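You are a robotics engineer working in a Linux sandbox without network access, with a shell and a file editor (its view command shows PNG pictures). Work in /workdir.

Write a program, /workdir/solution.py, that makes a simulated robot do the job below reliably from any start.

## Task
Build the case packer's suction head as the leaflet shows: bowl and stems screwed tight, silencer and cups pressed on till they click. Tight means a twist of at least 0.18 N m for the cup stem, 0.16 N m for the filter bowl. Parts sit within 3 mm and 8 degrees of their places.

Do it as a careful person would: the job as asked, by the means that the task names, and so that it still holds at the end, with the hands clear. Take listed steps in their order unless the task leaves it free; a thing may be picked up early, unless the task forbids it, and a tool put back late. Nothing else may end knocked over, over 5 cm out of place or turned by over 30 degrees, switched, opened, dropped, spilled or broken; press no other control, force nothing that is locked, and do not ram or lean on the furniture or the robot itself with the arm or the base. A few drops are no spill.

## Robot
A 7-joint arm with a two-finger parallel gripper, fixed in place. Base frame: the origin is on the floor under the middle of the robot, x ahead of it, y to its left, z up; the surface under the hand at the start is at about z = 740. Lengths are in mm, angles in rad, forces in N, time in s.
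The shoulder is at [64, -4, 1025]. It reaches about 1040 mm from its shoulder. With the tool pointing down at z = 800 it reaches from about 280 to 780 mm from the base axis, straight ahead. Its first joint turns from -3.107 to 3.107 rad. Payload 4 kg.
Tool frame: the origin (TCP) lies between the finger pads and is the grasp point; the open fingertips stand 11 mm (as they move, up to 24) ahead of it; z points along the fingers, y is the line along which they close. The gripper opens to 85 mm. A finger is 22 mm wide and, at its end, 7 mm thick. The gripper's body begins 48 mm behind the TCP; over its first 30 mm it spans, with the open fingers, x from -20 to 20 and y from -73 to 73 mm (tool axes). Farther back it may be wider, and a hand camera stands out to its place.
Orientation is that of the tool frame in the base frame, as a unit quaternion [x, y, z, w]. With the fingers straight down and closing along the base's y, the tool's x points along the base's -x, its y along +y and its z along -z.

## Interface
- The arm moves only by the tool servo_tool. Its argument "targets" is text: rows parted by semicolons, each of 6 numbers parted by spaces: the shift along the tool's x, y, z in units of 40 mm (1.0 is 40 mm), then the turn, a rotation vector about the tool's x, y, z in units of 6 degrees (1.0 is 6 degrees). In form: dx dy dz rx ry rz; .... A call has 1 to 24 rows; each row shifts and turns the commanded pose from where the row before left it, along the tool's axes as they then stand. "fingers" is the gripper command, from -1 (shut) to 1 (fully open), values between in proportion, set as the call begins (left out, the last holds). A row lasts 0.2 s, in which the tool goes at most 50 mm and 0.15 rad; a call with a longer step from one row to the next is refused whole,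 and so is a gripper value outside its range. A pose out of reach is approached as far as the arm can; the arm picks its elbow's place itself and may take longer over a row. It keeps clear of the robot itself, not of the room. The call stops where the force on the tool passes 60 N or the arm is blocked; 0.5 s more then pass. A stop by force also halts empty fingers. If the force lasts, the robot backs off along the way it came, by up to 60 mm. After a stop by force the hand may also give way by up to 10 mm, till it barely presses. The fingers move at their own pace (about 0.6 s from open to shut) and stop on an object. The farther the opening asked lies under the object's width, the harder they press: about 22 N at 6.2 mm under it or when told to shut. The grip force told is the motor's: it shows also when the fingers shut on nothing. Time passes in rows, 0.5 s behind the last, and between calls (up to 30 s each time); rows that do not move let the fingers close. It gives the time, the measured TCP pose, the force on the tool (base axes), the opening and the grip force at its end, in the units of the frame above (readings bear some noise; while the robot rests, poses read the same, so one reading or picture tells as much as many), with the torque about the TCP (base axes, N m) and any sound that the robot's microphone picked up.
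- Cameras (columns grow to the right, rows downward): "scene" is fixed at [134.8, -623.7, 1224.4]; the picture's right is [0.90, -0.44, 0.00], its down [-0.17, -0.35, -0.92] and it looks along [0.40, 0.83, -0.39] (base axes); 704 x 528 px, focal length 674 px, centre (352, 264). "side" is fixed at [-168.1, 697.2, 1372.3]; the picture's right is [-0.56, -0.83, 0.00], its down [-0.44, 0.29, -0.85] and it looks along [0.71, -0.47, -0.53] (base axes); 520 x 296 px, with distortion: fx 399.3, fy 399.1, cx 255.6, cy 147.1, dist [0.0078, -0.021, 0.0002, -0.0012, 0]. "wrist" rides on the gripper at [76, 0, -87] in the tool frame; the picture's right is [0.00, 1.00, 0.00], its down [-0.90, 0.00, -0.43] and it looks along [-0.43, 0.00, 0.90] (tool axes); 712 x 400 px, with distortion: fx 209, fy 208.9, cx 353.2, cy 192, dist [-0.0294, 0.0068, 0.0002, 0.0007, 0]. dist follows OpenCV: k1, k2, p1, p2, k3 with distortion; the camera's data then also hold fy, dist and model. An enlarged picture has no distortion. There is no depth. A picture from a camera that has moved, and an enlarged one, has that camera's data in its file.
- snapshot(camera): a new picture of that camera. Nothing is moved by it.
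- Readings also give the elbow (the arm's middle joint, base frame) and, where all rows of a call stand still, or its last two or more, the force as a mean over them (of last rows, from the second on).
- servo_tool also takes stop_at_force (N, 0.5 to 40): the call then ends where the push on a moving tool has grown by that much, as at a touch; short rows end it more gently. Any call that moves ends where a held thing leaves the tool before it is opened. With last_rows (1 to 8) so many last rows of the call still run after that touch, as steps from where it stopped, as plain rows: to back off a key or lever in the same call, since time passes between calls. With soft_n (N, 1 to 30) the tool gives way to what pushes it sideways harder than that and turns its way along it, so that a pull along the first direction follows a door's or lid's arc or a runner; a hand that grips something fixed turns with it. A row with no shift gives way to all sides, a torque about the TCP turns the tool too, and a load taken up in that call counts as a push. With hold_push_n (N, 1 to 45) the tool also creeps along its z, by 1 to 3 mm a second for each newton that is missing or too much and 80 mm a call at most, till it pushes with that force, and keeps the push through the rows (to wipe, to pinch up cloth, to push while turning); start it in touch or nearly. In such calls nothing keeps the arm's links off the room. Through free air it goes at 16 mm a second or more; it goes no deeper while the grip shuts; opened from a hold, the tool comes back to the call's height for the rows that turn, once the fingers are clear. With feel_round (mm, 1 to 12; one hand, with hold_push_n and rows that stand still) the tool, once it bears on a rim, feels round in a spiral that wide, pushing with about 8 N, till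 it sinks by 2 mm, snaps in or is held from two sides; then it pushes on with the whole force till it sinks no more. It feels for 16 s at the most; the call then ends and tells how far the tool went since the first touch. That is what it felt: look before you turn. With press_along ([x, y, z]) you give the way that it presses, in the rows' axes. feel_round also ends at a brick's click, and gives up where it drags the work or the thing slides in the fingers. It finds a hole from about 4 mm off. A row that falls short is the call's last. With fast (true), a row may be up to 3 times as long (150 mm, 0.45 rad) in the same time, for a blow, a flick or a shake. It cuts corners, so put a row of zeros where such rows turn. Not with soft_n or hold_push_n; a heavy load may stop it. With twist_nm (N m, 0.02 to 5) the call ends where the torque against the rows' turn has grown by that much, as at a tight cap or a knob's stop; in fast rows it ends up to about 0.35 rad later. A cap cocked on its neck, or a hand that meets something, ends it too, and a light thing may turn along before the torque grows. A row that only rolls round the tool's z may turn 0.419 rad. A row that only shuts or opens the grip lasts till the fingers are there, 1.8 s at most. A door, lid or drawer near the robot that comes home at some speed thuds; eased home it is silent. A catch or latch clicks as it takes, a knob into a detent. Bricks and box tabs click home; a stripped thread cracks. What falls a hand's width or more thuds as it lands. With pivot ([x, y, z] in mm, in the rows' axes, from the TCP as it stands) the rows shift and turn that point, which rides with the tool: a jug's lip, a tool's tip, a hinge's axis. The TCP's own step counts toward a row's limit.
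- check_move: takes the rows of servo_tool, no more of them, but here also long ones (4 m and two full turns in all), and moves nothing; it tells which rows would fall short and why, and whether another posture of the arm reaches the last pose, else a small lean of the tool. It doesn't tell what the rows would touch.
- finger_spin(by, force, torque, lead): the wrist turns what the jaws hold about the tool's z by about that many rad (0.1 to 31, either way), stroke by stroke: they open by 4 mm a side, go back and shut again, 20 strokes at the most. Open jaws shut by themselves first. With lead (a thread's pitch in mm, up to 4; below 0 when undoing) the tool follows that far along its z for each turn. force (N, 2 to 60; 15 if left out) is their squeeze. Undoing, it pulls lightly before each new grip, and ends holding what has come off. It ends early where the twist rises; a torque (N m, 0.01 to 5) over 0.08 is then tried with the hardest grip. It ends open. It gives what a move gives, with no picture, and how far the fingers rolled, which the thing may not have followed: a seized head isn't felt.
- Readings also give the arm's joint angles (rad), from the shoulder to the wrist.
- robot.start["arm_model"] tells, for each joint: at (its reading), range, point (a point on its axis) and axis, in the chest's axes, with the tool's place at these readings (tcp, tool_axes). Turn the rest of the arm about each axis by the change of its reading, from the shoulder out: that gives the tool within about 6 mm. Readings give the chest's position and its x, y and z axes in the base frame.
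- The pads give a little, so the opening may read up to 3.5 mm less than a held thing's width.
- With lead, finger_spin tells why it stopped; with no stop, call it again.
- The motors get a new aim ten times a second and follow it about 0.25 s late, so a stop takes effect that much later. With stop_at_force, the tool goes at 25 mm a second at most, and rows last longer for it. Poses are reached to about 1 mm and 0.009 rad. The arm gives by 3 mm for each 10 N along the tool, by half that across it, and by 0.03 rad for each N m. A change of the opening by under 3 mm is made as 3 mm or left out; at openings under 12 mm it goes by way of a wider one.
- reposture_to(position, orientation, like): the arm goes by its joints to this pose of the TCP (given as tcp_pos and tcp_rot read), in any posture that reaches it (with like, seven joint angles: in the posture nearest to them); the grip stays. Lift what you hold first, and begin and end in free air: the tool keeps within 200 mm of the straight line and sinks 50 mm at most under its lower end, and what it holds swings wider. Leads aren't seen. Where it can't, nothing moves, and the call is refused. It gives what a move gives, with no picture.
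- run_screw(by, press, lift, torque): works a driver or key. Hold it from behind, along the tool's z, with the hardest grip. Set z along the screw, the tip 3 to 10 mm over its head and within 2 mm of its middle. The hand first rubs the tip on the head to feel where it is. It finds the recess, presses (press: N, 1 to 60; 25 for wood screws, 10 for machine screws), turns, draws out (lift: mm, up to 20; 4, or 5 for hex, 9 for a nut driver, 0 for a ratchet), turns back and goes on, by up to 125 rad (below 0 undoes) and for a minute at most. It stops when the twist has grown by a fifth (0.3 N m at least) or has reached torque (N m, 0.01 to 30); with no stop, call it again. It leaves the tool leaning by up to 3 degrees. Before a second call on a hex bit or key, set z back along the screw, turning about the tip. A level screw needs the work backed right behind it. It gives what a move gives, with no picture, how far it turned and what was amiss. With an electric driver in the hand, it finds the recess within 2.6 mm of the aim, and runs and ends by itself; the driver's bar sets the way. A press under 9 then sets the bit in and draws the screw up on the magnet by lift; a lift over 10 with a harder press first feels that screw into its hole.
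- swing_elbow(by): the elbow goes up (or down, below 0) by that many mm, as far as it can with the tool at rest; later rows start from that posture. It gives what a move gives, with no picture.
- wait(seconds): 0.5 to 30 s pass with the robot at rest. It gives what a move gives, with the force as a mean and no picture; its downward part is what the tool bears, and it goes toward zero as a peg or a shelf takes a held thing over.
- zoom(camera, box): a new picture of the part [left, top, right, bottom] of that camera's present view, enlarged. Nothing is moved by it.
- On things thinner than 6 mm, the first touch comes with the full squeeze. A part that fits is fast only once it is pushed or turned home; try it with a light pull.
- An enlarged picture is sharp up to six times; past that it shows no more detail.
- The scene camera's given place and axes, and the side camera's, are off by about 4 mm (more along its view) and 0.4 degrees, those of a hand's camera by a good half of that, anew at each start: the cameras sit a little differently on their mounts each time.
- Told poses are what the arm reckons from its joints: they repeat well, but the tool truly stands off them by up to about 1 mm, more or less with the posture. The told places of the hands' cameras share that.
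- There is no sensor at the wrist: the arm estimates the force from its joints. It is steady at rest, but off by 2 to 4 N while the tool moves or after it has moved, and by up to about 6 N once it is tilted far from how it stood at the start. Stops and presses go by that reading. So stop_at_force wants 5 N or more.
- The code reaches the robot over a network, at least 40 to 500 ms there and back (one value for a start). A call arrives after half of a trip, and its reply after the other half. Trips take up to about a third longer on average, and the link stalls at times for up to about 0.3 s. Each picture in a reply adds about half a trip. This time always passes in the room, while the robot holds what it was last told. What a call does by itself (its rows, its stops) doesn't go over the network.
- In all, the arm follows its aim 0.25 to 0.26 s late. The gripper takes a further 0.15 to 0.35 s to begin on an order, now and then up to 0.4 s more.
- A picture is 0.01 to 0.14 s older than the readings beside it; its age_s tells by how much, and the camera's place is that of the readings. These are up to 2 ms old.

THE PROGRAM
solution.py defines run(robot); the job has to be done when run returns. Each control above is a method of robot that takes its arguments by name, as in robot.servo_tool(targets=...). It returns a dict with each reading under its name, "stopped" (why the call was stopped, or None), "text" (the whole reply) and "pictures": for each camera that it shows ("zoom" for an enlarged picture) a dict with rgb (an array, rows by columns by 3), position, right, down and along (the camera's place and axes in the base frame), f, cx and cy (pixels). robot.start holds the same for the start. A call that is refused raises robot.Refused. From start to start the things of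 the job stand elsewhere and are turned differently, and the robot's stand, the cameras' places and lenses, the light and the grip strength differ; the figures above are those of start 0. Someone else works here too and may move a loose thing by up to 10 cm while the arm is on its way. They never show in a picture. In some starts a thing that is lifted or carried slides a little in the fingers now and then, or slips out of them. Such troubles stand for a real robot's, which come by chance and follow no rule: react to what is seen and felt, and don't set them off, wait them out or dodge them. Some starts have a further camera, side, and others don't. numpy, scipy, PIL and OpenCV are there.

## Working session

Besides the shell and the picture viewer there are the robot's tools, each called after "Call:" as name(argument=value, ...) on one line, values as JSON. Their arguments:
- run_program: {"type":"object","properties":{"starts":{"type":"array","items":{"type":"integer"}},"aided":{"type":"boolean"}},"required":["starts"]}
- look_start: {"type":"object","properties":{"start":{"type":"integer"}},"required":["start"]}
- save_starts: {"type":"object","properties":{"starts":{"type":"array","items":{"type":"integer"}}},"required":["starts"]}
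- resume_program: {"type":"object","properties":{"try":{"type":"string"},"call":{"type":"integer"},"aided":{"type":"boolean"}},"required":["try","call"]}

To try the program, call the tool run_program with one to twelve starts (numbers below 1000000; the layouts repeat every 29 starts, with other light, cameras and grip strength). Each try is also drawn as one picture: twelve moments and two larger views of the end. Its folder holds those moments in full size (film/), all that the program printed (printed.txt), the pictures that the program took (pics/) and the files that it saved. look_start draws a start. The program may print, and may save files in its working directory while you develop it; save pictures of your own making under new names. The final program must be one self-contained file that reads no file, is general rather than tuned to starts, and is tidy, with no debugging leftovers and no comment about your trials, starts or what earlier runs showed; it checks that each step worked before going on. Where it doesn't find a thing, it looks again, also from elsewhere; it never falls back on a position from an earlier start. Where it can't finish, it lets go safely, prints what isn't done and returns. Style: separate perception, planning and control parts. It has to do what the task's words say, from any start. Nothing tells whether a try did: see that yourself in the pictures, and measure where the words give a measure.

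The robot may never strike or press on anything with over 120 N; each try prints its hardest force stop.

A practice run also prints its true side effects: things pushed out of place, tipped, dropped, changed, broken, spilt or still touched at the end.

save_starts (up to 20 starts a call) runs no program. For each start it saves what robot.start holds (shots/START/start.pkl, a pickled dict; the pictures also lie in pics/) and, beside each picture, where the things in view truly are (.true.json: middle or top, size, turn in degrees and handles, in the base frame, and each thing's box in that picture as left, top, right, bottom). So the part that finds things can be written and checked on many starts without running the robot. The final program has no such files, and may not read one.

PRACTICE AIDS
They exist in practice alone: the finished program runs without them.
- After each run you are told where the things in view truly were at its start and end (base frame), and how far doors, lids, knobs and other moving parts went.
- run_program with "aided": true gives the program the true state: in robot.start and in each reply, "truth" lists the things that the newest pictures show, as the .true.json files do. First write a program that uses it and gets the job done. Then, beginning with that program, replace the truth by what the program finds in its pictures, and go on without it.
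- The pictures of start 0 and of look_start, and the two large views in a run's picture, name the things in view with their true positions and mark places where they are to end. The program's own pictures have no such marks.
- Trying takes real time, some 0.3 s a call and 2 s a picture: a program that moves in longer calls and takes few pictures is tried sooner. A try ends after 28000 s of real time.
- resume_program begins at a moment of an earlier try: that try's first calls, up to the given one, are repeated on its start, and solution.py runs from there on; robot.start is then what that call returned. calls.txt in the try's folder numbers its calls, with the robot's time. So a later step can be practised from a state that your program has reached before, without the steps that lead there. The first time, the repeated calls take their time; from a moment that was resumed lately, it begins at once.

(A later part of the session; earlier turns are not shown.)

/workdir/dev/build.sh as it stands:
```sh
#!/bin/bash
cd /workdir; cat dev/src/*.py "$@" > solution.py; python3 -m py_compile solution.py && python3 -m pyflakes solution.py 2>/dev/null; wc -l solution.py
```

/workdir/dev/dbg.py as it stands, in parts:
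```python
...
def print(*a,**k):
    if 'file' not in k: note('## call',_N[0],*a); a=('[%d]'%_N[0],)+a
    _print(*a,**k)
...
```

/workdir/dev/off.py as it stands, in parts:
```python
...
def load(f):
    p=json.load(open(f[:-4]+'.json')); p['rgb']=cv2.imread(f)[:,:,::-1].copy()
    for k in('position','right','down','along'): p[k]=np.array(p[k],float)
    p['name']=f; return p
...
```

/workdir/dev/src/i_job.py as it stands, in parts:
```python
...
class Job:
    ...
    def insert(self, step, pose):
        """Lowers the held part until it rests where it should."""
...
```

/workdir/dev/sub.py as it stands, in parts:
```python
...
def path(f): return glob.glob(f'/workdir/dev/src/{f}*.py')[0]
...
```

View /workdir/runs/032_start26/film.png

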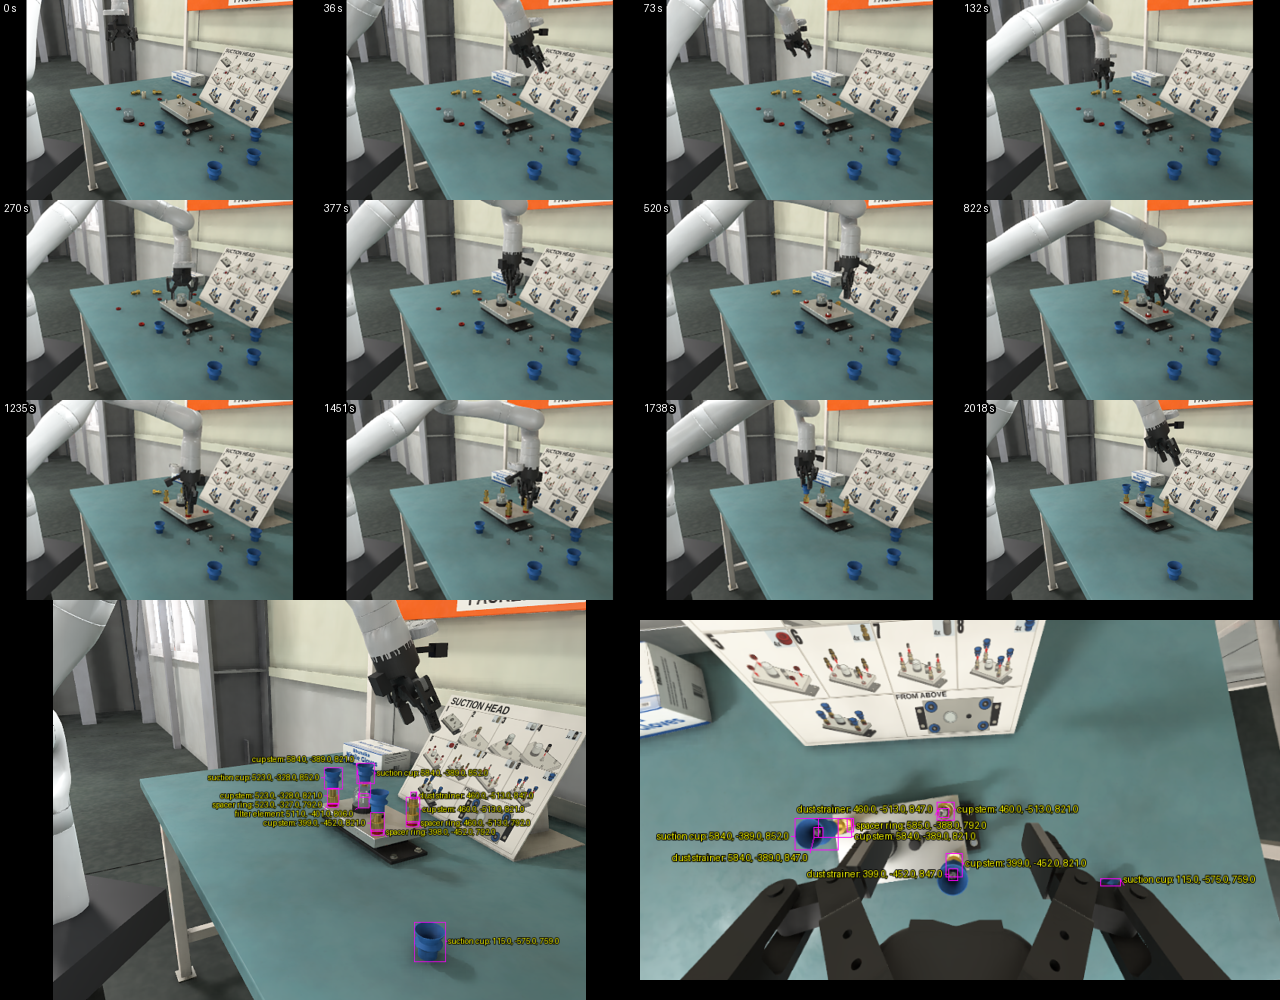

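```bash
cd /workdir; grep -n -E "WRIST_RANGE|WRIST_BEND|SHOULDER =|UPPER_ARM" dev/src/*.py | head; sed -n 1,84p dev/src/f_room.py; head -c 600 runs/032_start26/calls.txt; sed -n 148,235p dev/src/e_detect.py
```

```text
dev/src/b_model.py:267:SHOULDER = np.array([60.0, 0.0, 1024.6])
dev/src/b_model.py:268:UPPER_ARM, FOREARM, WRIST_TO_TCP = 420.8, 314.4, 309.5
dev/src/b_model.py:269:WRIST_RANGE = (262.0, 724.0)
dev/src/b_model.py:270:WRIST_BEND_LIMIT = 1.93
dev/src/g_plan.py:57:    cosine = (wrist @ wrist - UPPER_ARM ** 2 - FOREARM ** 2) / (2 * UPPER_ARM * FOREARM)
dev/src/g_plan.py:62:                - np.arctan2(FOREARM * np.sin(elbow), UPPER_ARM + FOREARM * cosine))
dev/src/g_plan.py:73:    return (WRIST_RANGE[0] < norm(wrist_of(pose)) < WRIST_RANGE[1] and abs(roll_of(pose)) < MAX_ROLL
dev/src/g_plan.py:74:            and abs(joints[5]) < WRIST_BEND_LIMIT and abs(joints[6]) < 2.6)
dev/src/g_plan.py:79:    distance, (folded, stretched) = norm(wrist_of(pose)), WRIST_RANGE
dev/src/g_plan.py:404:def within_reach(pose, limit=WRIST_RANGE[1] + 3):
MAP_CELL = 4.0
MAP_X, MAP_Y = np.arange(160.0, 1160.0, MAP_CELL), np.arange(-920.0, 920.0, MAP_CELL)


def free_map(looks, z):
    """For cells at that height: 1 where a view sees the table through them, -1 where none does, 0 out of sight."""
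    cells = np.stack([*np.meshgrid(MAP_X, MAP_Y, indexing="ij"), np.full((len(MAP_X), len(MAP_Y)), z)], -1)
    free, seen = np.zeros(cells.shape[:2]), np.zeros(cells.shape[:2], bool)
    for view, colours in looks:
        pixels = view.project(cells)
        offset = cells - view.origin
        usable = in_sight(view, pixels, colours.hand) & (norm(offset[..., :2]) < -1.7 * offset[..., 2])
        free = np.maximum(free, usable * view.lookup(colours.table.astype(np.float32), pixels))
        seen |= usable
    return ((2 * free - 1) * seen).astype(np.float32)


def best_placement(image, template, yaws, allowed):
    """Where and how turned a template, a function of its own (x, y), matches a map best."""
    offsets = np.arange(-64, 65) * MAP_CELL
    grid = np.stack(np.meshgrid(offsets, offsets, indexing="ij"), -1)
    results = []
    for yaw in yaws:
        kernel = template(*np.moveaxis(grid @ rot_z(yaw)[:2, :2], -1, 0)).astype(np.float32)
        score = np.where(allowed, cv2.filter2D(image, -1, kernel, borderType=cv2.BORDER_CONSTANT), -np.inf)
        i, j = np.unravel_index(np.argmax(score), score.shape)
        results.append((score[i, j], yaw, np.array([MAP_X[i], MAP_Y[j]])))
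    return max(results, key=lambda result: result[0])


def weighed(inside, outside):
    return (outside / outside.sum() - inside / inside.sum()) / 2


def find_plate(looks):
    """The plate to a few mm, either way round, or None."""
    def template(x, y):
        beyond = np.maximum(np.abs(x) - PLATE_HALF[0], np.abs(y) - PLATE_HALF[1])
        return weighed((beyond < 0) & (beyond > -24), (beyond > 0) & (beyond < 24))

    within_reach = np.hypot(MAP_X[:, None], MAP_Y) < 850
    score, yaw, xy = best_placement(free_map(looks, PLATE_Z), template, np.radians(np.arange(0, 180, 3)), within_reach)
    return Plate(xy, yaw) if score > 0.6 else None


def find_leaflet(ground, plate):
    """The leaning board and its stand as boxes."""
    def template(x, y):
        beyond = np.maximum(-x, np.abs(y) - LEAFLET_HALF_WIDTH)
        return weighed((beyond < 0) & (x < 28), (beyond > 0) & (beyond < 28) & (x < 28))

    off_plate = np.hypot(MAP_X[:, None] - plate.xy[0], MAP_Y - plate.xy[1])
    score, yaw, xy = best_placement(ground, template, np.radians(np.arange(-50, 51, 1.5)),
                                    (off_plate > 100) & (off_plate < 450))
    if score < 0.5:
        return []
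    foot, lean = np.array([*xy, TABLE_Z]), rot_z(yaw) @ rot_y(LEAFLET_LEAN)
    half = np.array([30.0, LEAFLET_HALF_WIDTH + 4, LEAFLET_HEIGHT / np.cos(LEAFLET_LEAN) / 2])
    return [Box(foot + lean @ (half * (1, 0, 1) - (3, 0, 0)), lean, half),
            Box.level(xy + 110 * heading(yaw)[:2], yaw, (110, half[1]), TABLE_Z, TABLE_Z + 12),
            Box.level(xy + 150 * heading(yaw)[:2], yaw, (70, half[1]), TABLE_Z, TABLE_Z + 160)]


def find_clutter(ground, known):
    """Boxes round whatever else is large and stands on the table, and the table's outline."""
    top = cv2.morphologyEx((ground > 0.5).astype(np.uint8), cv2.MORPH_OPEN, np.ones((7, 7), np.uint8))
    _, labels, stats, _ = cv2.connectedComponentsWithStats(top)
    hull = cv2.convexHull(cv2.findNonZero((labels == 1 + np.argmax(stats[1:, 4])).astype(np.uint8)))
    taken = cv2.morphologyEx((ground < 0.5).astype(np.uint8), cv2.MORPH_CLOSE, np.ones((5, 5), np.uint8))
    over_table = cv2.dilate(cv2.fillConvexPoly(np.zeros_like(top), hull, 1), np.ones((19, 19), np.uint8))
    taken &= over_table & (ground != 0)
    cells = np.stack([*np.meshgrid(MAP_X, MAP_Y, indexing="ij"), np.full(ground.shape, TABLE_Z + 5)], -1)
    for box in known:
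        taken &= box.distance(cells) > 45
    bulk = cv2.morphologyEx(taken, cv2.MORPH_OPEN, np.ones((19, 19), np.uint8), borderValue=0)
    count, labels = cv2.connectedComponents(bulk)
    boxes = []
    for label in range(1, count):
        region = (cv2.dilate((labels == label).astype(np.uint8), np.ones((17, 17), np.uint8)) & taken) > 0
        xy, size, degrees = cv2.minAreaRect(cells[region][:, :2].astype(np.float32))
        boxes.append(Box.level(xy, np.radians(degrees), np.divide(size, 2) + 5, TABLE_Z, TABLE_Z + 100))
    return boxes, np.ascontiguousarray(cells[hull[:, 0, 1], hull[:, 0, 0], :2], np.float32)


1 3.3 s servo_tool
2 6.5 s servo_tool
3 6.8 s snapshot
4 9.2 s servo_tool
5 9.6 s snapshot
6 11.9 s servo_tool
7 12.2 s snapshot
8 14.4 s servo_tool
9 14.7 s snapshot
10 17.0 s servo_tool
11 17.4 s snapshot
12 20.1 s servo_tool
13 20.4 s snapshot
14 22.8 s servo_tool
15 23.2 s snapshot
16 26.2 s servo_tool
17 26.6 s snapshot
18 29.7 s servo_tool
19 30.1 s snapshot
20 32.6 s servo_tool
21 33.1 s snapshot
22 35.5 s servo_tool
23 35.9 s snapshot
24 39.7 s servo_tool
25 40.0 s snapshot
26 42.4 s servo_tool
27 42.8 s snapshot
28 45.0 s servo_tool
29 45.3 s snapshot
30 47.5 s servo_tool
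31 47.8 s sn    return found


def well_seen(view, point):
    """Whether the point is near and steep enough under the camera to tell parts by."""
    offset = point - view.origin
    return norm(offset[:2]) < min(-1.25 * offset[2], 430.0)


def merge_sightings(per_view, min_share=0.45):
    """The parts that most of the views that had their place in sight agree on."""
    pool = sorted(((s, view) for view, _, found in per_view for s in found), key=lambda e: -worth(*e))
    parts = []
    while pool:
        anchor = pool[0][0].part
        near = [norm((s.part.middle - anchor.middle)[:2]) < max(anchor.kind.radius, 14) for s, _ in pool]
        group = [entry for entry, close in zip(pool, near) if close]
        pool = [entry for entry, close in zip(pool, near) if not close]
        alike = max(([e for e in group if same_rest(e[0].part, s.part)] for s, _ in group),
                    key=lambda entries: sum(worth(*e) for e in entries))
        part = replace(alike[0][0].part, middle=np.average([s.part.middle for s, _ in alike], 0,
                                                           [worth(*e) ** 2 for e in alike]))
        saw = {id(view) for _, view in group}
        missed = sum(id(view) not in saw and shows(view, hidden, part) for view, hidden, _ in per_view)
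        if len(saw) >= min_share * (len(saw) + missed):
            parts.append((sum(worth(*e) for e in alike), part))
    return [part for _, part in sorted(parts, key=lambda entry: -entry[0])]


def worth(sighting, view):
    return sighting.quality * 400.0 / norm(sighting.part.middle - view.origin)


def same_rest(a, b):
    along = a.axis @ b.axis
    return a.kind is b.kind and (abs(along) if a.kind.reversible else along) > 0.8


def shows(view, hidden, part):
    """Whether the whole part would be in plain sight."""
    return well_seen(view, part.middle) and in_sight(view, view.project(part.bounds(0.0)), hidden).all()


def loose_parts(looks, room):
    """The loose parts: as the views show them, and as they were known where the views don't."""
    per_view = []
    for view, colours in looks:
        hidden = colours.hand | view.hidden(room.fixed, 3.5)
        per_view.append((view, hidden, [s for s in detect(view, colours, hidden) if room.on_table(s.part.middle, 10)]))
    found = merge_sightings(per_view)
    return found + [part for part in room.loose
                    if not any(shows(view, hidden, part) for view, hidden, _ in per_view)
                    and all(norm(part.middle - new.middle) > 20 for new in found)]


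def find_on_plate(views, room, kind):
    """A part of that kind that rests on the plate, told by its outline alone; or None."""
    masks = [view.hidden(room.plate.fittings + room.mounted, 1.0) for view in views]
    spots = [room.plate.point((x, y)) for x in np.arange(-100, 101, 20) for y in np.arange(-50, 51, 20)]
    guesses = [guess for view, hidden in zip(views, masks) for guess in scan(view, kind, spots, 10.0, hidden)[:6]]
    best, best_match = None, 0.7
    for guess in guesses:
        fits = [fit_resting(view, guess, 4.0, hidden) for view, hidden in zip(views, masks)]
        fits = [fit for fit in fits if fit.seen > 0.4]
        part = replace(fits[0].part, middle=np.mean([fit.part.middle for fit in fits], 0)) if fits else guess
        match = sum(fit.match * fit.seen for fit in fits) / max(sum(fit.seen for fit in fits), 1.0)
        if match > best_match and max(norm(fit.part.middle - part.middle) for fit in fits) < 3.0:
            best, best_match = part, match
    return best


def scan(view, kind, spots, span, hidden):
    """The part's best pose round each spot that it could rest on, the best first."""
    edges, results = Edges(view, 0.8 * view.scale(spots[0])), []
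    steps = np.arange(-span, span, 2.0)
    shifts = np.stack([*np.meshgrid(steps, steps), np.zeros((len(steps),) * 2)], -1).reshape(-1, 3)
    for spot in spots:
        options = []
        for rest, *_ in templates(kind):
            part = rest.shifted(spot)
            points, tangents, _ = (column[::3] for column in outline(part, view))
            pixels, normals = view.project(points + shifts[:, None]), image_normals(view, points, tangents)[1]
            score = np.where(in_sight(view, pixels, hidden), edges.strength(pixels, normals), 0.1).mean(1)
            options.append((score.max(), part.shifted(shifts[np.argmax(score)])))
        results.append(max(options, key=lambda option: option[0]))
    return [part for _, part in sorted(results, key=lambda result: -result[0])]
```

Call:
save_starts(starts=[20,21,22,23,24,25,26,27,28])

```text
shots/20: start.pkl, pics/000_scene.true.json, pics/000_wrist.true.json, pics/000_side.true.json
shots/21: start.pkl, pics/000_scene.true.json, pics/000_wrist.true.json, pics/000_side.true.json
shots/22: start.pkl, pics/000_scene.true.json, pics/000_wrist.true.json, pics/000_side.true.json
shots/23: start.pkl, pics/000_scene.true.json, pics/000_wrist.true.json, pics/000_side.true.json
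shots/24: start.pkl, pics/000_scene.true.json, pics/000_wrist.true.json, pics/000_side.true.json
shots/25: start.pkl, pics/000_scene.true.json, pics/000_wrist.true.json, pics/000_side.true.json
shots/26: start.pkl, pics/000_scene.true.json, pics/000_wrist.true.json, pics/000_side.true.json
shots/27: start.pkl, pics/000_scene.true.json, pics/000_wrist.true.json, pics/000_side.true.json
shots/28: start.pkl, pics/000_scene.true.json, pics/000_wrist.true.json, pics/000_side.true.json
```

```bash
cd /workdir; python3 - <<'E'
import pickle,json,glob,numpy as np
np.set_printoptions(precision=0,suppress=True,linewidth=200)
for s in range(29):
    st=pickle.load(open(f'shots/{s}/start.pkl','rb'))
    c=st['pictures']['scene']; p=np.array(c['position']); a=np.array(c['along']); aim=p+a*(740-p[2])/a[2]
    pts=[]
    for f in glob.glob(f'shots/{s}/pics/*.true.json'):
        d=json.load(open(f)); d=d if isinstance(d,list) else d.get('things',d)
        for t in d:
            if 'middle' in t: pts.append(t['middle'][:2])
    pts=np.array(pts); az=np.degrees(np.arctan2(pts[:,1],pts[:,0]-60)); r=np.hypot(pts[:,0]-60,pts[:,1])
    print(s,np.array(st['tcp_pos']),np.array(st['joint angles']).round(1).tolist(),'cam',p,'aim',aim[:2],'az %.0f..%.0f r %.0f..%.0f'%(az.min(),az.max(),r.min(),r.max()),'side' in st['pictures'])
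E
```

```text
Traceback (most recent call last):
  File "<stdin>", line 11, in <module>
IndexError: too many indices for array: array is 1-dimensional, but 2 were indexed
```

```bash
cd /workdir; head -c 500 shots/26/pics/000_scene.true.json; echo; python3 - <<'E'
import pickle,json,glob,re,numpy as np
np.set_printoptions(precision=0,suppress=True,linewidth=200)
def walk(d):
    if isinstance(d,dict):
        if 'middle' in d: yield d['middle'][:2]
        else:
            for v in d.values(): yield from walk(v)
    elif isinstance(d,list):
        for v in d: yield from walk(v)
for s in range(29):
    st=pickle.load(open(f'shots/{s}/start.pkl','rb'))
    c=st['pictures']['scene']; p=np.array(c['position']); a=np.array(c['along']); aim=p+a*(740-p[2])/a[2]
    pts=np.array([m for f in glob.glob(f'shots/{s}/pics/*.true.json') for m in walk(json.load(open(f)))])
    az=np.degrees(np.arctan2(pts[:,1],pts[:,0]-60)); r=np.hypot(pts[:,0]-60,pts[:,1])
    print(s,np.array(st['tcp_pos']),'q1 %.2f'%st['joint angles'][0],'cam',p,'aim',aim[:2],'az %.0f..%.0f r %.0f..%.0f'%(az.min(),az.max(),r.min(),r.max()))
E
```

```text
{"time_s": 0.0, "things": [{"name": "spacer ring", "centre": [494.0, -99.0, 744.0], "size": [24.0, 23.0, 8.0], "yaw": -52.0, "tilt": 0, "foot_top_z": [740.0, 748.0], "box": [236, 283, 250, 292]}, {"name": "dust strainer", "centre": [347.0, -622.0, 749.0], "size": [12.0, 12.0, 19.0], "yaw": -10.0, "tilt": 0, "foot_top_z": [740.0, 759.0], "box": [539, 354, 550, 370]}, {"name": "spacer ring", "centre": [815.0, -413.0, 744.0], "size": [24.0, 23.0, 8.0], "yaw": -166.0, "tilt": 0, "foot_top_z": [740.0Traceback (most recent call last):
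  File "<stdin>", line 14, in <module>
IndexError: too many indices for array: array is 1-dimensional, but 2 were indexed
```

```bash
cd /workdir; python3 - <<'E'
import pickle,json,glob,re,numpy as np
np.set_printoptions(precision=0,suppress=True,linewidth=200)
for s in range(29):
    st=pickle.load(open(f'shots/{s}/start.pkl','rb'))
    c=st['pictures']['scene']; p=np.array(c['position']); a=np.array(c['along']); aim=p+a*(740-p[2])/a[2]
    pts=np.array([t['centre'][:2] for f in glob.glob(f'shots/{s}/pics/*.true.json') for t in json.load(open(f))['things']])
    az=np.degrees(np.arctan2(pts[:,1],pts[:,0]-60)); r=np.hypot(pts[:,0]-60,pts[:,1])
    print(s,np.array(st['tcp_pos']),'q1 %.2f'%st['joint angles'][0],'cam',p,'aim',aim[:2],'az %.0f..%.0f r %.0f..%.0f'%(az.min(),az.max(),r.min(),r.max()))
E
python3 - <<'E'
import sys; sys.path.insert(0,'/workdir/dev')
import cv2,numpy as np
ims=[cv2.imread(f'/workdir/shots/{s}/pics/000_wrist.png') for s in (26,23,28,0)]
cv2.imwrite('/tmp/m.png',np.vstack([np.hstack(ims[:2]),np.hstack(ims[2:])]))
E
```

```text
0 [ 320.  291. 1049.] q1 0.76 cam [ 135. -624. 1224.] aim [629. 390.] az -20..56 r 334..810
1 [ 385. -287. 1043.] q1 -0.61 cam [ 170.  817. 1141.] aim [ 717. -206.] az -33..39 r 400..805
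2 [ 440.  132. 1041.] q1 -0.41 cam [  84.  779. 1151.] aim [ 613. -210.] az -53..35 r 434..837
3 [ 458. -175. 1086.] q1 0.00 cam [ 350.  663. 1286.] aim [ 674. -281.] az -49..20 r 341..735
4 [ 485.  251. 1050.] q1 0.30 cam [ -67. -805. 1123.] aim [727. 233.] az -50..44 r 311..779
5 [ 435.  150. 1098.] q1 -0.37 cam [  141. -1057.  1205.] aim [694. -45.] az -53..28 r 365..932
6 [ 457.   53. 1065.] q1 -0.62 cam [  -8.  770. 1166.] aim [ 674. -172.] az -48..47 r 486..785
7 [ 441.  131. 1101.] q1 -0.45 cam [  285. -1074.  1212.] aim [577. -10.] az -52..34 r 470..806
8 [ 437.  142. 1094.] q1 -0.40 cam [ 176.  921. 1215.] aim [ 600. -195.] az -42..40 r 389..838
9 [ 445.  239. 1093.] q1 0.32 cam [-338.  770. 1442.] aim [ 726. -282.] az -52..21 r 310..911
10 [ 467.    8. 1104.] q1 -0.80 cam [ 351. -857. 1263.] aim [622. 167.] az -43..51 r 402..811
11 [ 448.  106. 1113.] q1 -0.50 cam [ 118.  787. 1269.] aim [ 633. -122.] az -50..43 r 355..775
12 [ 411.   85. 1103.] q1 -0.75 cam [  82. -792. 1266.] aim [653.  37.] az -47..35 r 365..774
13 [ 448.  106. 1113.] q1 -0.50 cam [ 101. -796. 1167.] aim [820. 267.] az -37..35 r 370..822
14 [ 307.  342. 1009.] q1 0.92 cam [ 182.  890. 1093.] aim [ 666. -412.] az -40..42 r 348..775
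15 [ 459.   25. 1061.] q1 -0.79 cam [  246. -1389.  1276.] aim [549.  95.] az -51..34 r 401..779
16 [ 468.  275. 1006.] q1 0.43 cam [  -3.  654. 1241.] aim [ 735. -274.] az -53..30 r 384..747
17 [ 450. -114. 1036.] q1 0.17 cam [ -23. -699. 1269.] aim [776. 342.] az -25..65 r 323..746
18 [ 432. -157. 1078.] q1 -0.04 cam [ -39. -905. 1263.] aim [ 633. -177.] az -61..29 r 357..896
19 [ 355. -294. 1106.] q1 -0.54 cam [  71. -668. 1306.] aim [617.  -4.] az -48..45 r 414..744
20 [ 508. -174. 1043.] q1 0.07 cam [  44. -794. 1270.] aim [628.  23.] az -37..28 r 421..805
21 [ 439.   18. 1065.] q1 2.19 cam [  339. -1229.  1091.] aim [485.  71.] az -59..22 r 392..794
22 [ 317.  334. 1063.] q1 0.91 cam [  92. -724. 1239.] aim [632. 116.] az -44..47 r 370..826
23 [ 450. -221. 1051.] q1 -0.08 cam [ 544. -761. 1247.] aim [558. 241.] az -34..57 r 293..873
24 [ 421. -137. 1069.] q1 0.20 cam [ 170.  876. 1272.] aim [ 667. -168.] az -37..36 r 291..835
25 [ 247. -350. 1013.] q1 -1.08 cam [  188. -1091.  1099.] aim [691. 273.] az -58..32 r 392..899
26 [ 530. -121. 1023.] q1 0.17 cam [-426. -590. 1148.] aim [ 678. -253.] az -85..-7 r 405..861
27 [ 445.  -18. 1073.] q1 2.12 cam [ 328.  765. 1204.] aim [ 520. -293.] az -42..27 r 321..795
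28 [ 503.  193. 1018.] q1 0.00 cam [  91. 1076. 1340.] aim [ 623. -306.] az -45..29 r 408..983
```

View /tmp/m.png

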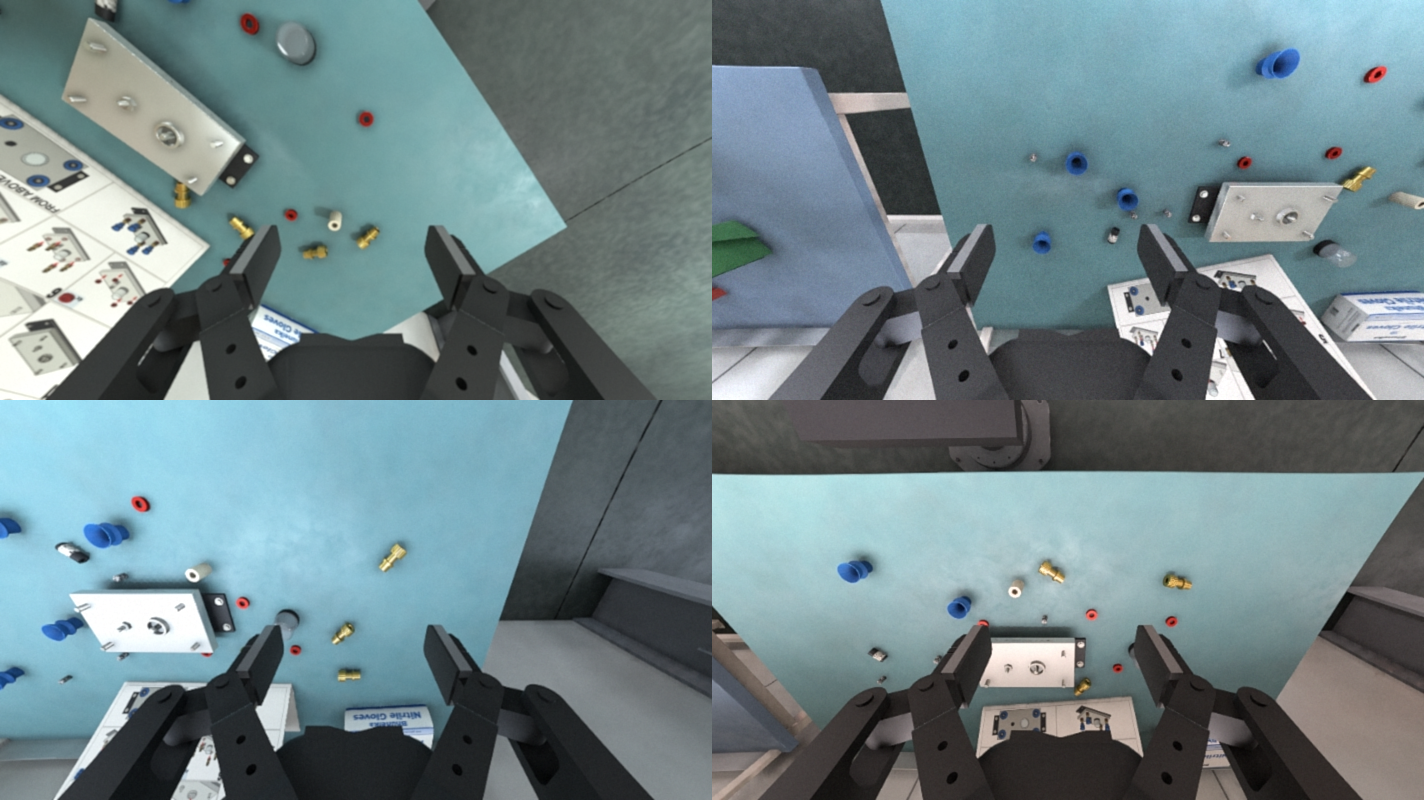

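```bash
cd /workdir; cat dev/lay.py | head -70; cat dev/src/c_view.py; sed -n 1,46p dev/src/e_detect.py; grep -n "MAP_X\|MAP_Y\|survey_poses\|Room(" dev/src/*.py dev/*.py | cut -c1-120
```

```text
# true layouts 0..19 (union over cameras)
def layout(s):
    things=[]
    for f in sorted(glob.glob(f'/workdir/shots/{s}/pics/*.true.json')):
        for t in json.load(open(f))['things']:
            if not any(t['name']==u['name'] and norm(np.subtract(t.get('centre',[0,0,0]),u.get('centre',[0,0,0])))<3 for u in things): things.append(t)
    return things
# ======================================================================================
# Perception
# ======================================================================================


class View:
    """A picture of the wrist camera as a pinhole view, with the hand that stands in it."""

    def __init__(self, picture, pose, opening, mount=np.zeros(6)):
        self.K = np.array([[picture["f"], 0, picture["cx"]],
                           [0, picture.get("fy", picture["f"]), picture["cy"]], [0, 0, 1.0]])
        self.rgb = np.asarray(picture["rgb"], np.uint8)
        self.valid = np.ones(self.rgb.shape[:2], bool)
        if picture.get("dist") is not None:
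            self.rgb, covered = (cv2.undistort(image, self.K, np.array(picture["dist"], float))
                                 for image in (self.rgb, 255 * self.valid.view(np.uint8)))
            self.valid = covered == 255
        self.told = (np.array(picture["position"], float),
                     np.stack([picture[axis] for axis in ("right", "down", "along")], 1).astype(float))
        self.pose, self.opening = pose, opening
        self.size = np.array(self.rgb.shape[1::-1])
        self.remount(mount)

    @cached_property
    def tone(self):
        return cv2.GaussianBlur(np.sqrt(self.rgb.astype(np.float32)), (0, 0), 0.8)

    def remount(self, mount):
        """Corrects the told camera by a shift (mm) and a turn (mrad) in its own axes."""
        origin, axes = self.told
        self.origin, self.axes = origin + axes @ mount[:3], axes @ rot(mount[3:] / 1000)

    def narrowed(self, factor):
        """The view in which a part looks as it does when the fingers squash it by that factor."""
        view = copy(self)
        view.K = self.K @ np.diag([factor, 1.0, 1.0])
        return view

    def project(self, points):
        local = (points - self.origin) @ self.axes
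        return local[..., :2] / np.maximum(local[..., 2:], 3.0) * self.K[[0, 1], [0, 1]] + self.K[:2, 2]

    def rays(self, pixels):
        flat = (np.asarray(pixels, float) - self.K[:2, 2]) / self.K[[0, 1], [0, 1]]
        return np.concatenate([flat, np.ones_like(flat[..., :1])], -1) @ self.axes.T

    def on_level(self, pixels, z):
        rays = self.rays(pixels)
        return self.origin + rays * (z - self.origin[2]) / np.minimum(rays[..., 2:], -1e-3)

    def scale(self, point):
        """Pixels per mm at that point."""
        return self.K[1, 1] / max((point - self.origin) @ self.axes[:, 2], 3.0)

    def inside(self, pixels, border=2):
        within = (pixels >= border) & (pixels < self.size - 1 - border)
        return within[..., 0] & within[..., 1]

    def fill(self, mask, points, value=1, corner=(0, 0)):
        """Paints the convex hull of the points."""
        pixels = np.clip(self.project(points) - corner, -2e4, 2e4).astype(np.float32)
        cv2.fillConvexPoly(mask, np.round(cv2.convexHull(pixels) * 16).astype(np.int32), value, cv2.LINE_8, 4)

    def hidden(self, things=(), margin=0.5):
        """Mask of what the hand and these boxes or parts cover."""
        mask = np.zeros(self.size[::-1], np.uint8)
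        for box in finger_boxes(self.opening):
            self.fill(mask, box.out_of(self.pose).corners(margin))
        for thing in things:
            if isinstance(thing, Box):
                self.fill(mask, thing.corners(margin))
            else:
                grown = [(h + margin * np.sign(h - 0.1), r + margin) for h, r in thing.kind.profile]
                circles = thing.circles(grown, 24)
                for pair in zip(circles, circles[1:]):
                    self.fill(mask, np.vstack(pair))
        return mask > 0

    def lookup(self, image, pixels, smooth=True):
        pixels = np.asarray(pixels, np.float32)
        flat = pixels.reshape(-1, pixels.shape[-2], 2)
        values = cv2.remap(image, flat, None, cv2.INTER_LINEAR if smooth else cv2.INTER_NEAREST,
                           borderMode=cv2.BORDER_REPLICATE)
        return values.reshape(pixels.shape[:-1] + image.shape[2:])


def ramp(value, low, high):
    return np.clip((value - low) / (high - low), 0.0, 1.0)


def local_median(image, gain, window):
    coded = np.clip(image * gain + 128.5, 0, 255).astype(np.uint8)
    return (cv2.medianBlur(coded, window).astype(np.float32) - 128) / gain


def tints(rgb):
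    """Red against the rest, blue against green and brightness, all as logarithms."""
    r, g, b = np.moveaxis(np.log(np.asarray(rgb, np.float32) + 4), -1, 0)
    return r - (g + b) / 2, b - g, g


class Colours:
    """A wide view's pixels against the table round them."""

    def __init__(self, view):
        warm, cool, light = tints(cv2.GaussianBlur(view.rgb.astype(np.float32), (0, 0), 0.7))
        self.hand, fingers = view.hidden(margin=2.5) | ~view.valid, view.hidden(margin=-3.0) & view.valid
        neutral = np.median(warm[fingers]), np.median(cool[fingers])
        tinted = ~self.hand & (warm < neutral[0] - 0.14) & (np.abs(cool - neutral[1]) < 0.22)
        warm, cool, light = (x - np.median(x[tinted] if tinted.any() else x) for x in (warm, cool, light))
        plain = (np.abs(warm) < 0.27) & (np.abs(cool) < 0.14) & ~self.hand
        self.table = ((1 - ramp(warm, 0.12, 0.2)) * plain).astype(np.float16)
        window = min(2 * int(75 * view.scale(view.on_level(view.size / 2, TABLE_Z))) + 1, 151)
        self.contrast = np.array([x - local_median(x * plain, gain, window)
                                  for x, gain in ((warm, 200), (cool, 200), (light, 70))], np.float16)

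    def shares(self):
        """How much each pixel looks like each of the kit's colours, and like any of them, from 0 to 1."""
        warm, cool, light = self.contrast.astype(np.float32)
        red = ramp(warm, 0.55, 0.85) * ramp(cool, -0.5, -0.3)
        brass = ramp(-cool, 0.25, 0.42) * (1 - red)
        blue = ramp(cool, 0.15, 0.3) * ramp(-warm, 0.05, 0.25)
        uncoloured = 1 - np.maximum.reduce([red, brass, blue])
        grey = ramp(warm, 0.08, 0.2) * uncoloured
        faint = ramp(warm, 0.05, 0.13) * (1 - ramp(warm, 0.35, 0.55)) * uncoloured
        shares = {"red": red, "brass": brass, "blue": blue, "grey": grey,
                  "pale": grey * ramp(light, -0.5, -0.1),
                  "dark": np.maximum(ramp(-light, 0.8, 1.2), grey * ramp(-light, 0.2, 0.6)) * uncoloured,
                  "clear": faint * (1 - 0.4 * ramp(light, 0.2, 0.5))}
        return shares, np.maximum.reduce(list(shares.values()))


dev/src/f_room.py:2:MAP_X, MAP_Y = np.arange(160.0, 1160.0, MAP_CELL), np.arange(-920.0, 920.0, MAP_CELL)
dev/src/f_room.py:7:    cells = np.stack([*np.meshgrid(MAP_X, MAP_Y, indexing="ij"), np.full((len(MAP_X), len(MAP_Y)), z
dev/src/f_room.py:27:        results.append((score[i, j], yaw, np.array([MAP_X[i], MAP_Y[j]])))
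dev/src/f_room.py:41:    within_reach = np.hypot(MAP_X[:, None], MAP_Y) < 850
dev/src/f_room.py:52:    off_plate = np.hypot(MAP_X[:, None] - plate.xy[0], MAP_Y - plate.xy[1])
dev/src/f_room.py:72:    cells = np.stack([*np.meshgrid(MAP_X, MAP_Y, indexing="ij"), np.full(ground.shape, TABLE_Z + 5)
dev/src/g_plan.py:418:def survey_poses(start, staggered=False):
dev/src/i_job.py:59:                self.room = Room(plate, leaflet + clutter, table)
dev/src/i_job.py:69:        for pose in survey_poses(self.arm.pose, staggered):
dev/src/i_job.py:121:        searches = [lambda: self.look_from(survey_poses(self.arm.pose, staggered=True)), self.shunn
dev/src/i_job.py:122:                    lambda: self.search_plate(kind), lambda: self.look_from(survey_poses(self.arm.p
dev/ev.py:13:    d=pickle.load(open(f'/workdir/runs/{run}/room.pkl','rb')); room=Room(Plate(*d['plate']),[Box(*b) for b 
dev/mc.py:14:    room=Room(plate,leaflet(plate.xy+(g.uniform(165,195),g.uniform(-50,50)),g.uniform(-.15,.15)),np.array([
dev/mkstate.py:8:    job.room=Room(Plate(np.array({L(d['plate'][0])}),{float(d['plate'][1])}),[Box(*map(np.array,b)) for
dev/ol.py:41:    return Room(Plate(*d['plate']),[Box(*b) for b in d['furniture']],d['table']),d['mount']
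dev/state.py:4:    job.room=Room(Plate(np.array([645.13550802751, -150.224263932212]),1.5706860128206885),[Box(*map(np.a
dev/t5.py:16:    px=lambda P:((np.array(P)[...,1::-1]-[MAP_Y[0],MAP_X[0]])/2+.5).astype('i4')
dev/t7.py:5:    room=Room(plate,leaf+clut,hull); per=[]
dev/t7.py:10:    room=room_of(run); print(run, [bool(reachable(p)) for p in survey_poses(Pose(np.ones(3),0))+survey_pose
```

```bash
cd /workdir; wc -l dev/src/*.py; cat dev/build.sh
```

```text
    96 dev/src/a_geom.py
   272 dev/src/b_model.py
    86 dev/src/c_view.py
   219 dev/src/d_edges.py
   235 dev/src/e_detect.py
   168 dev/src/f_room.py
   493 dev/src/g_plan.py
   197 dev/src/h_arm.py
   500 dev/src/i_job.py
  2266 total
#!/bin/bash
cd /workdir; cat dev/src/*.py "$@" > solution.py; python3 -m py_compile solution.py && python3 -m pyflakes solution.py 2>/dev/null; wc -l solution.py
```

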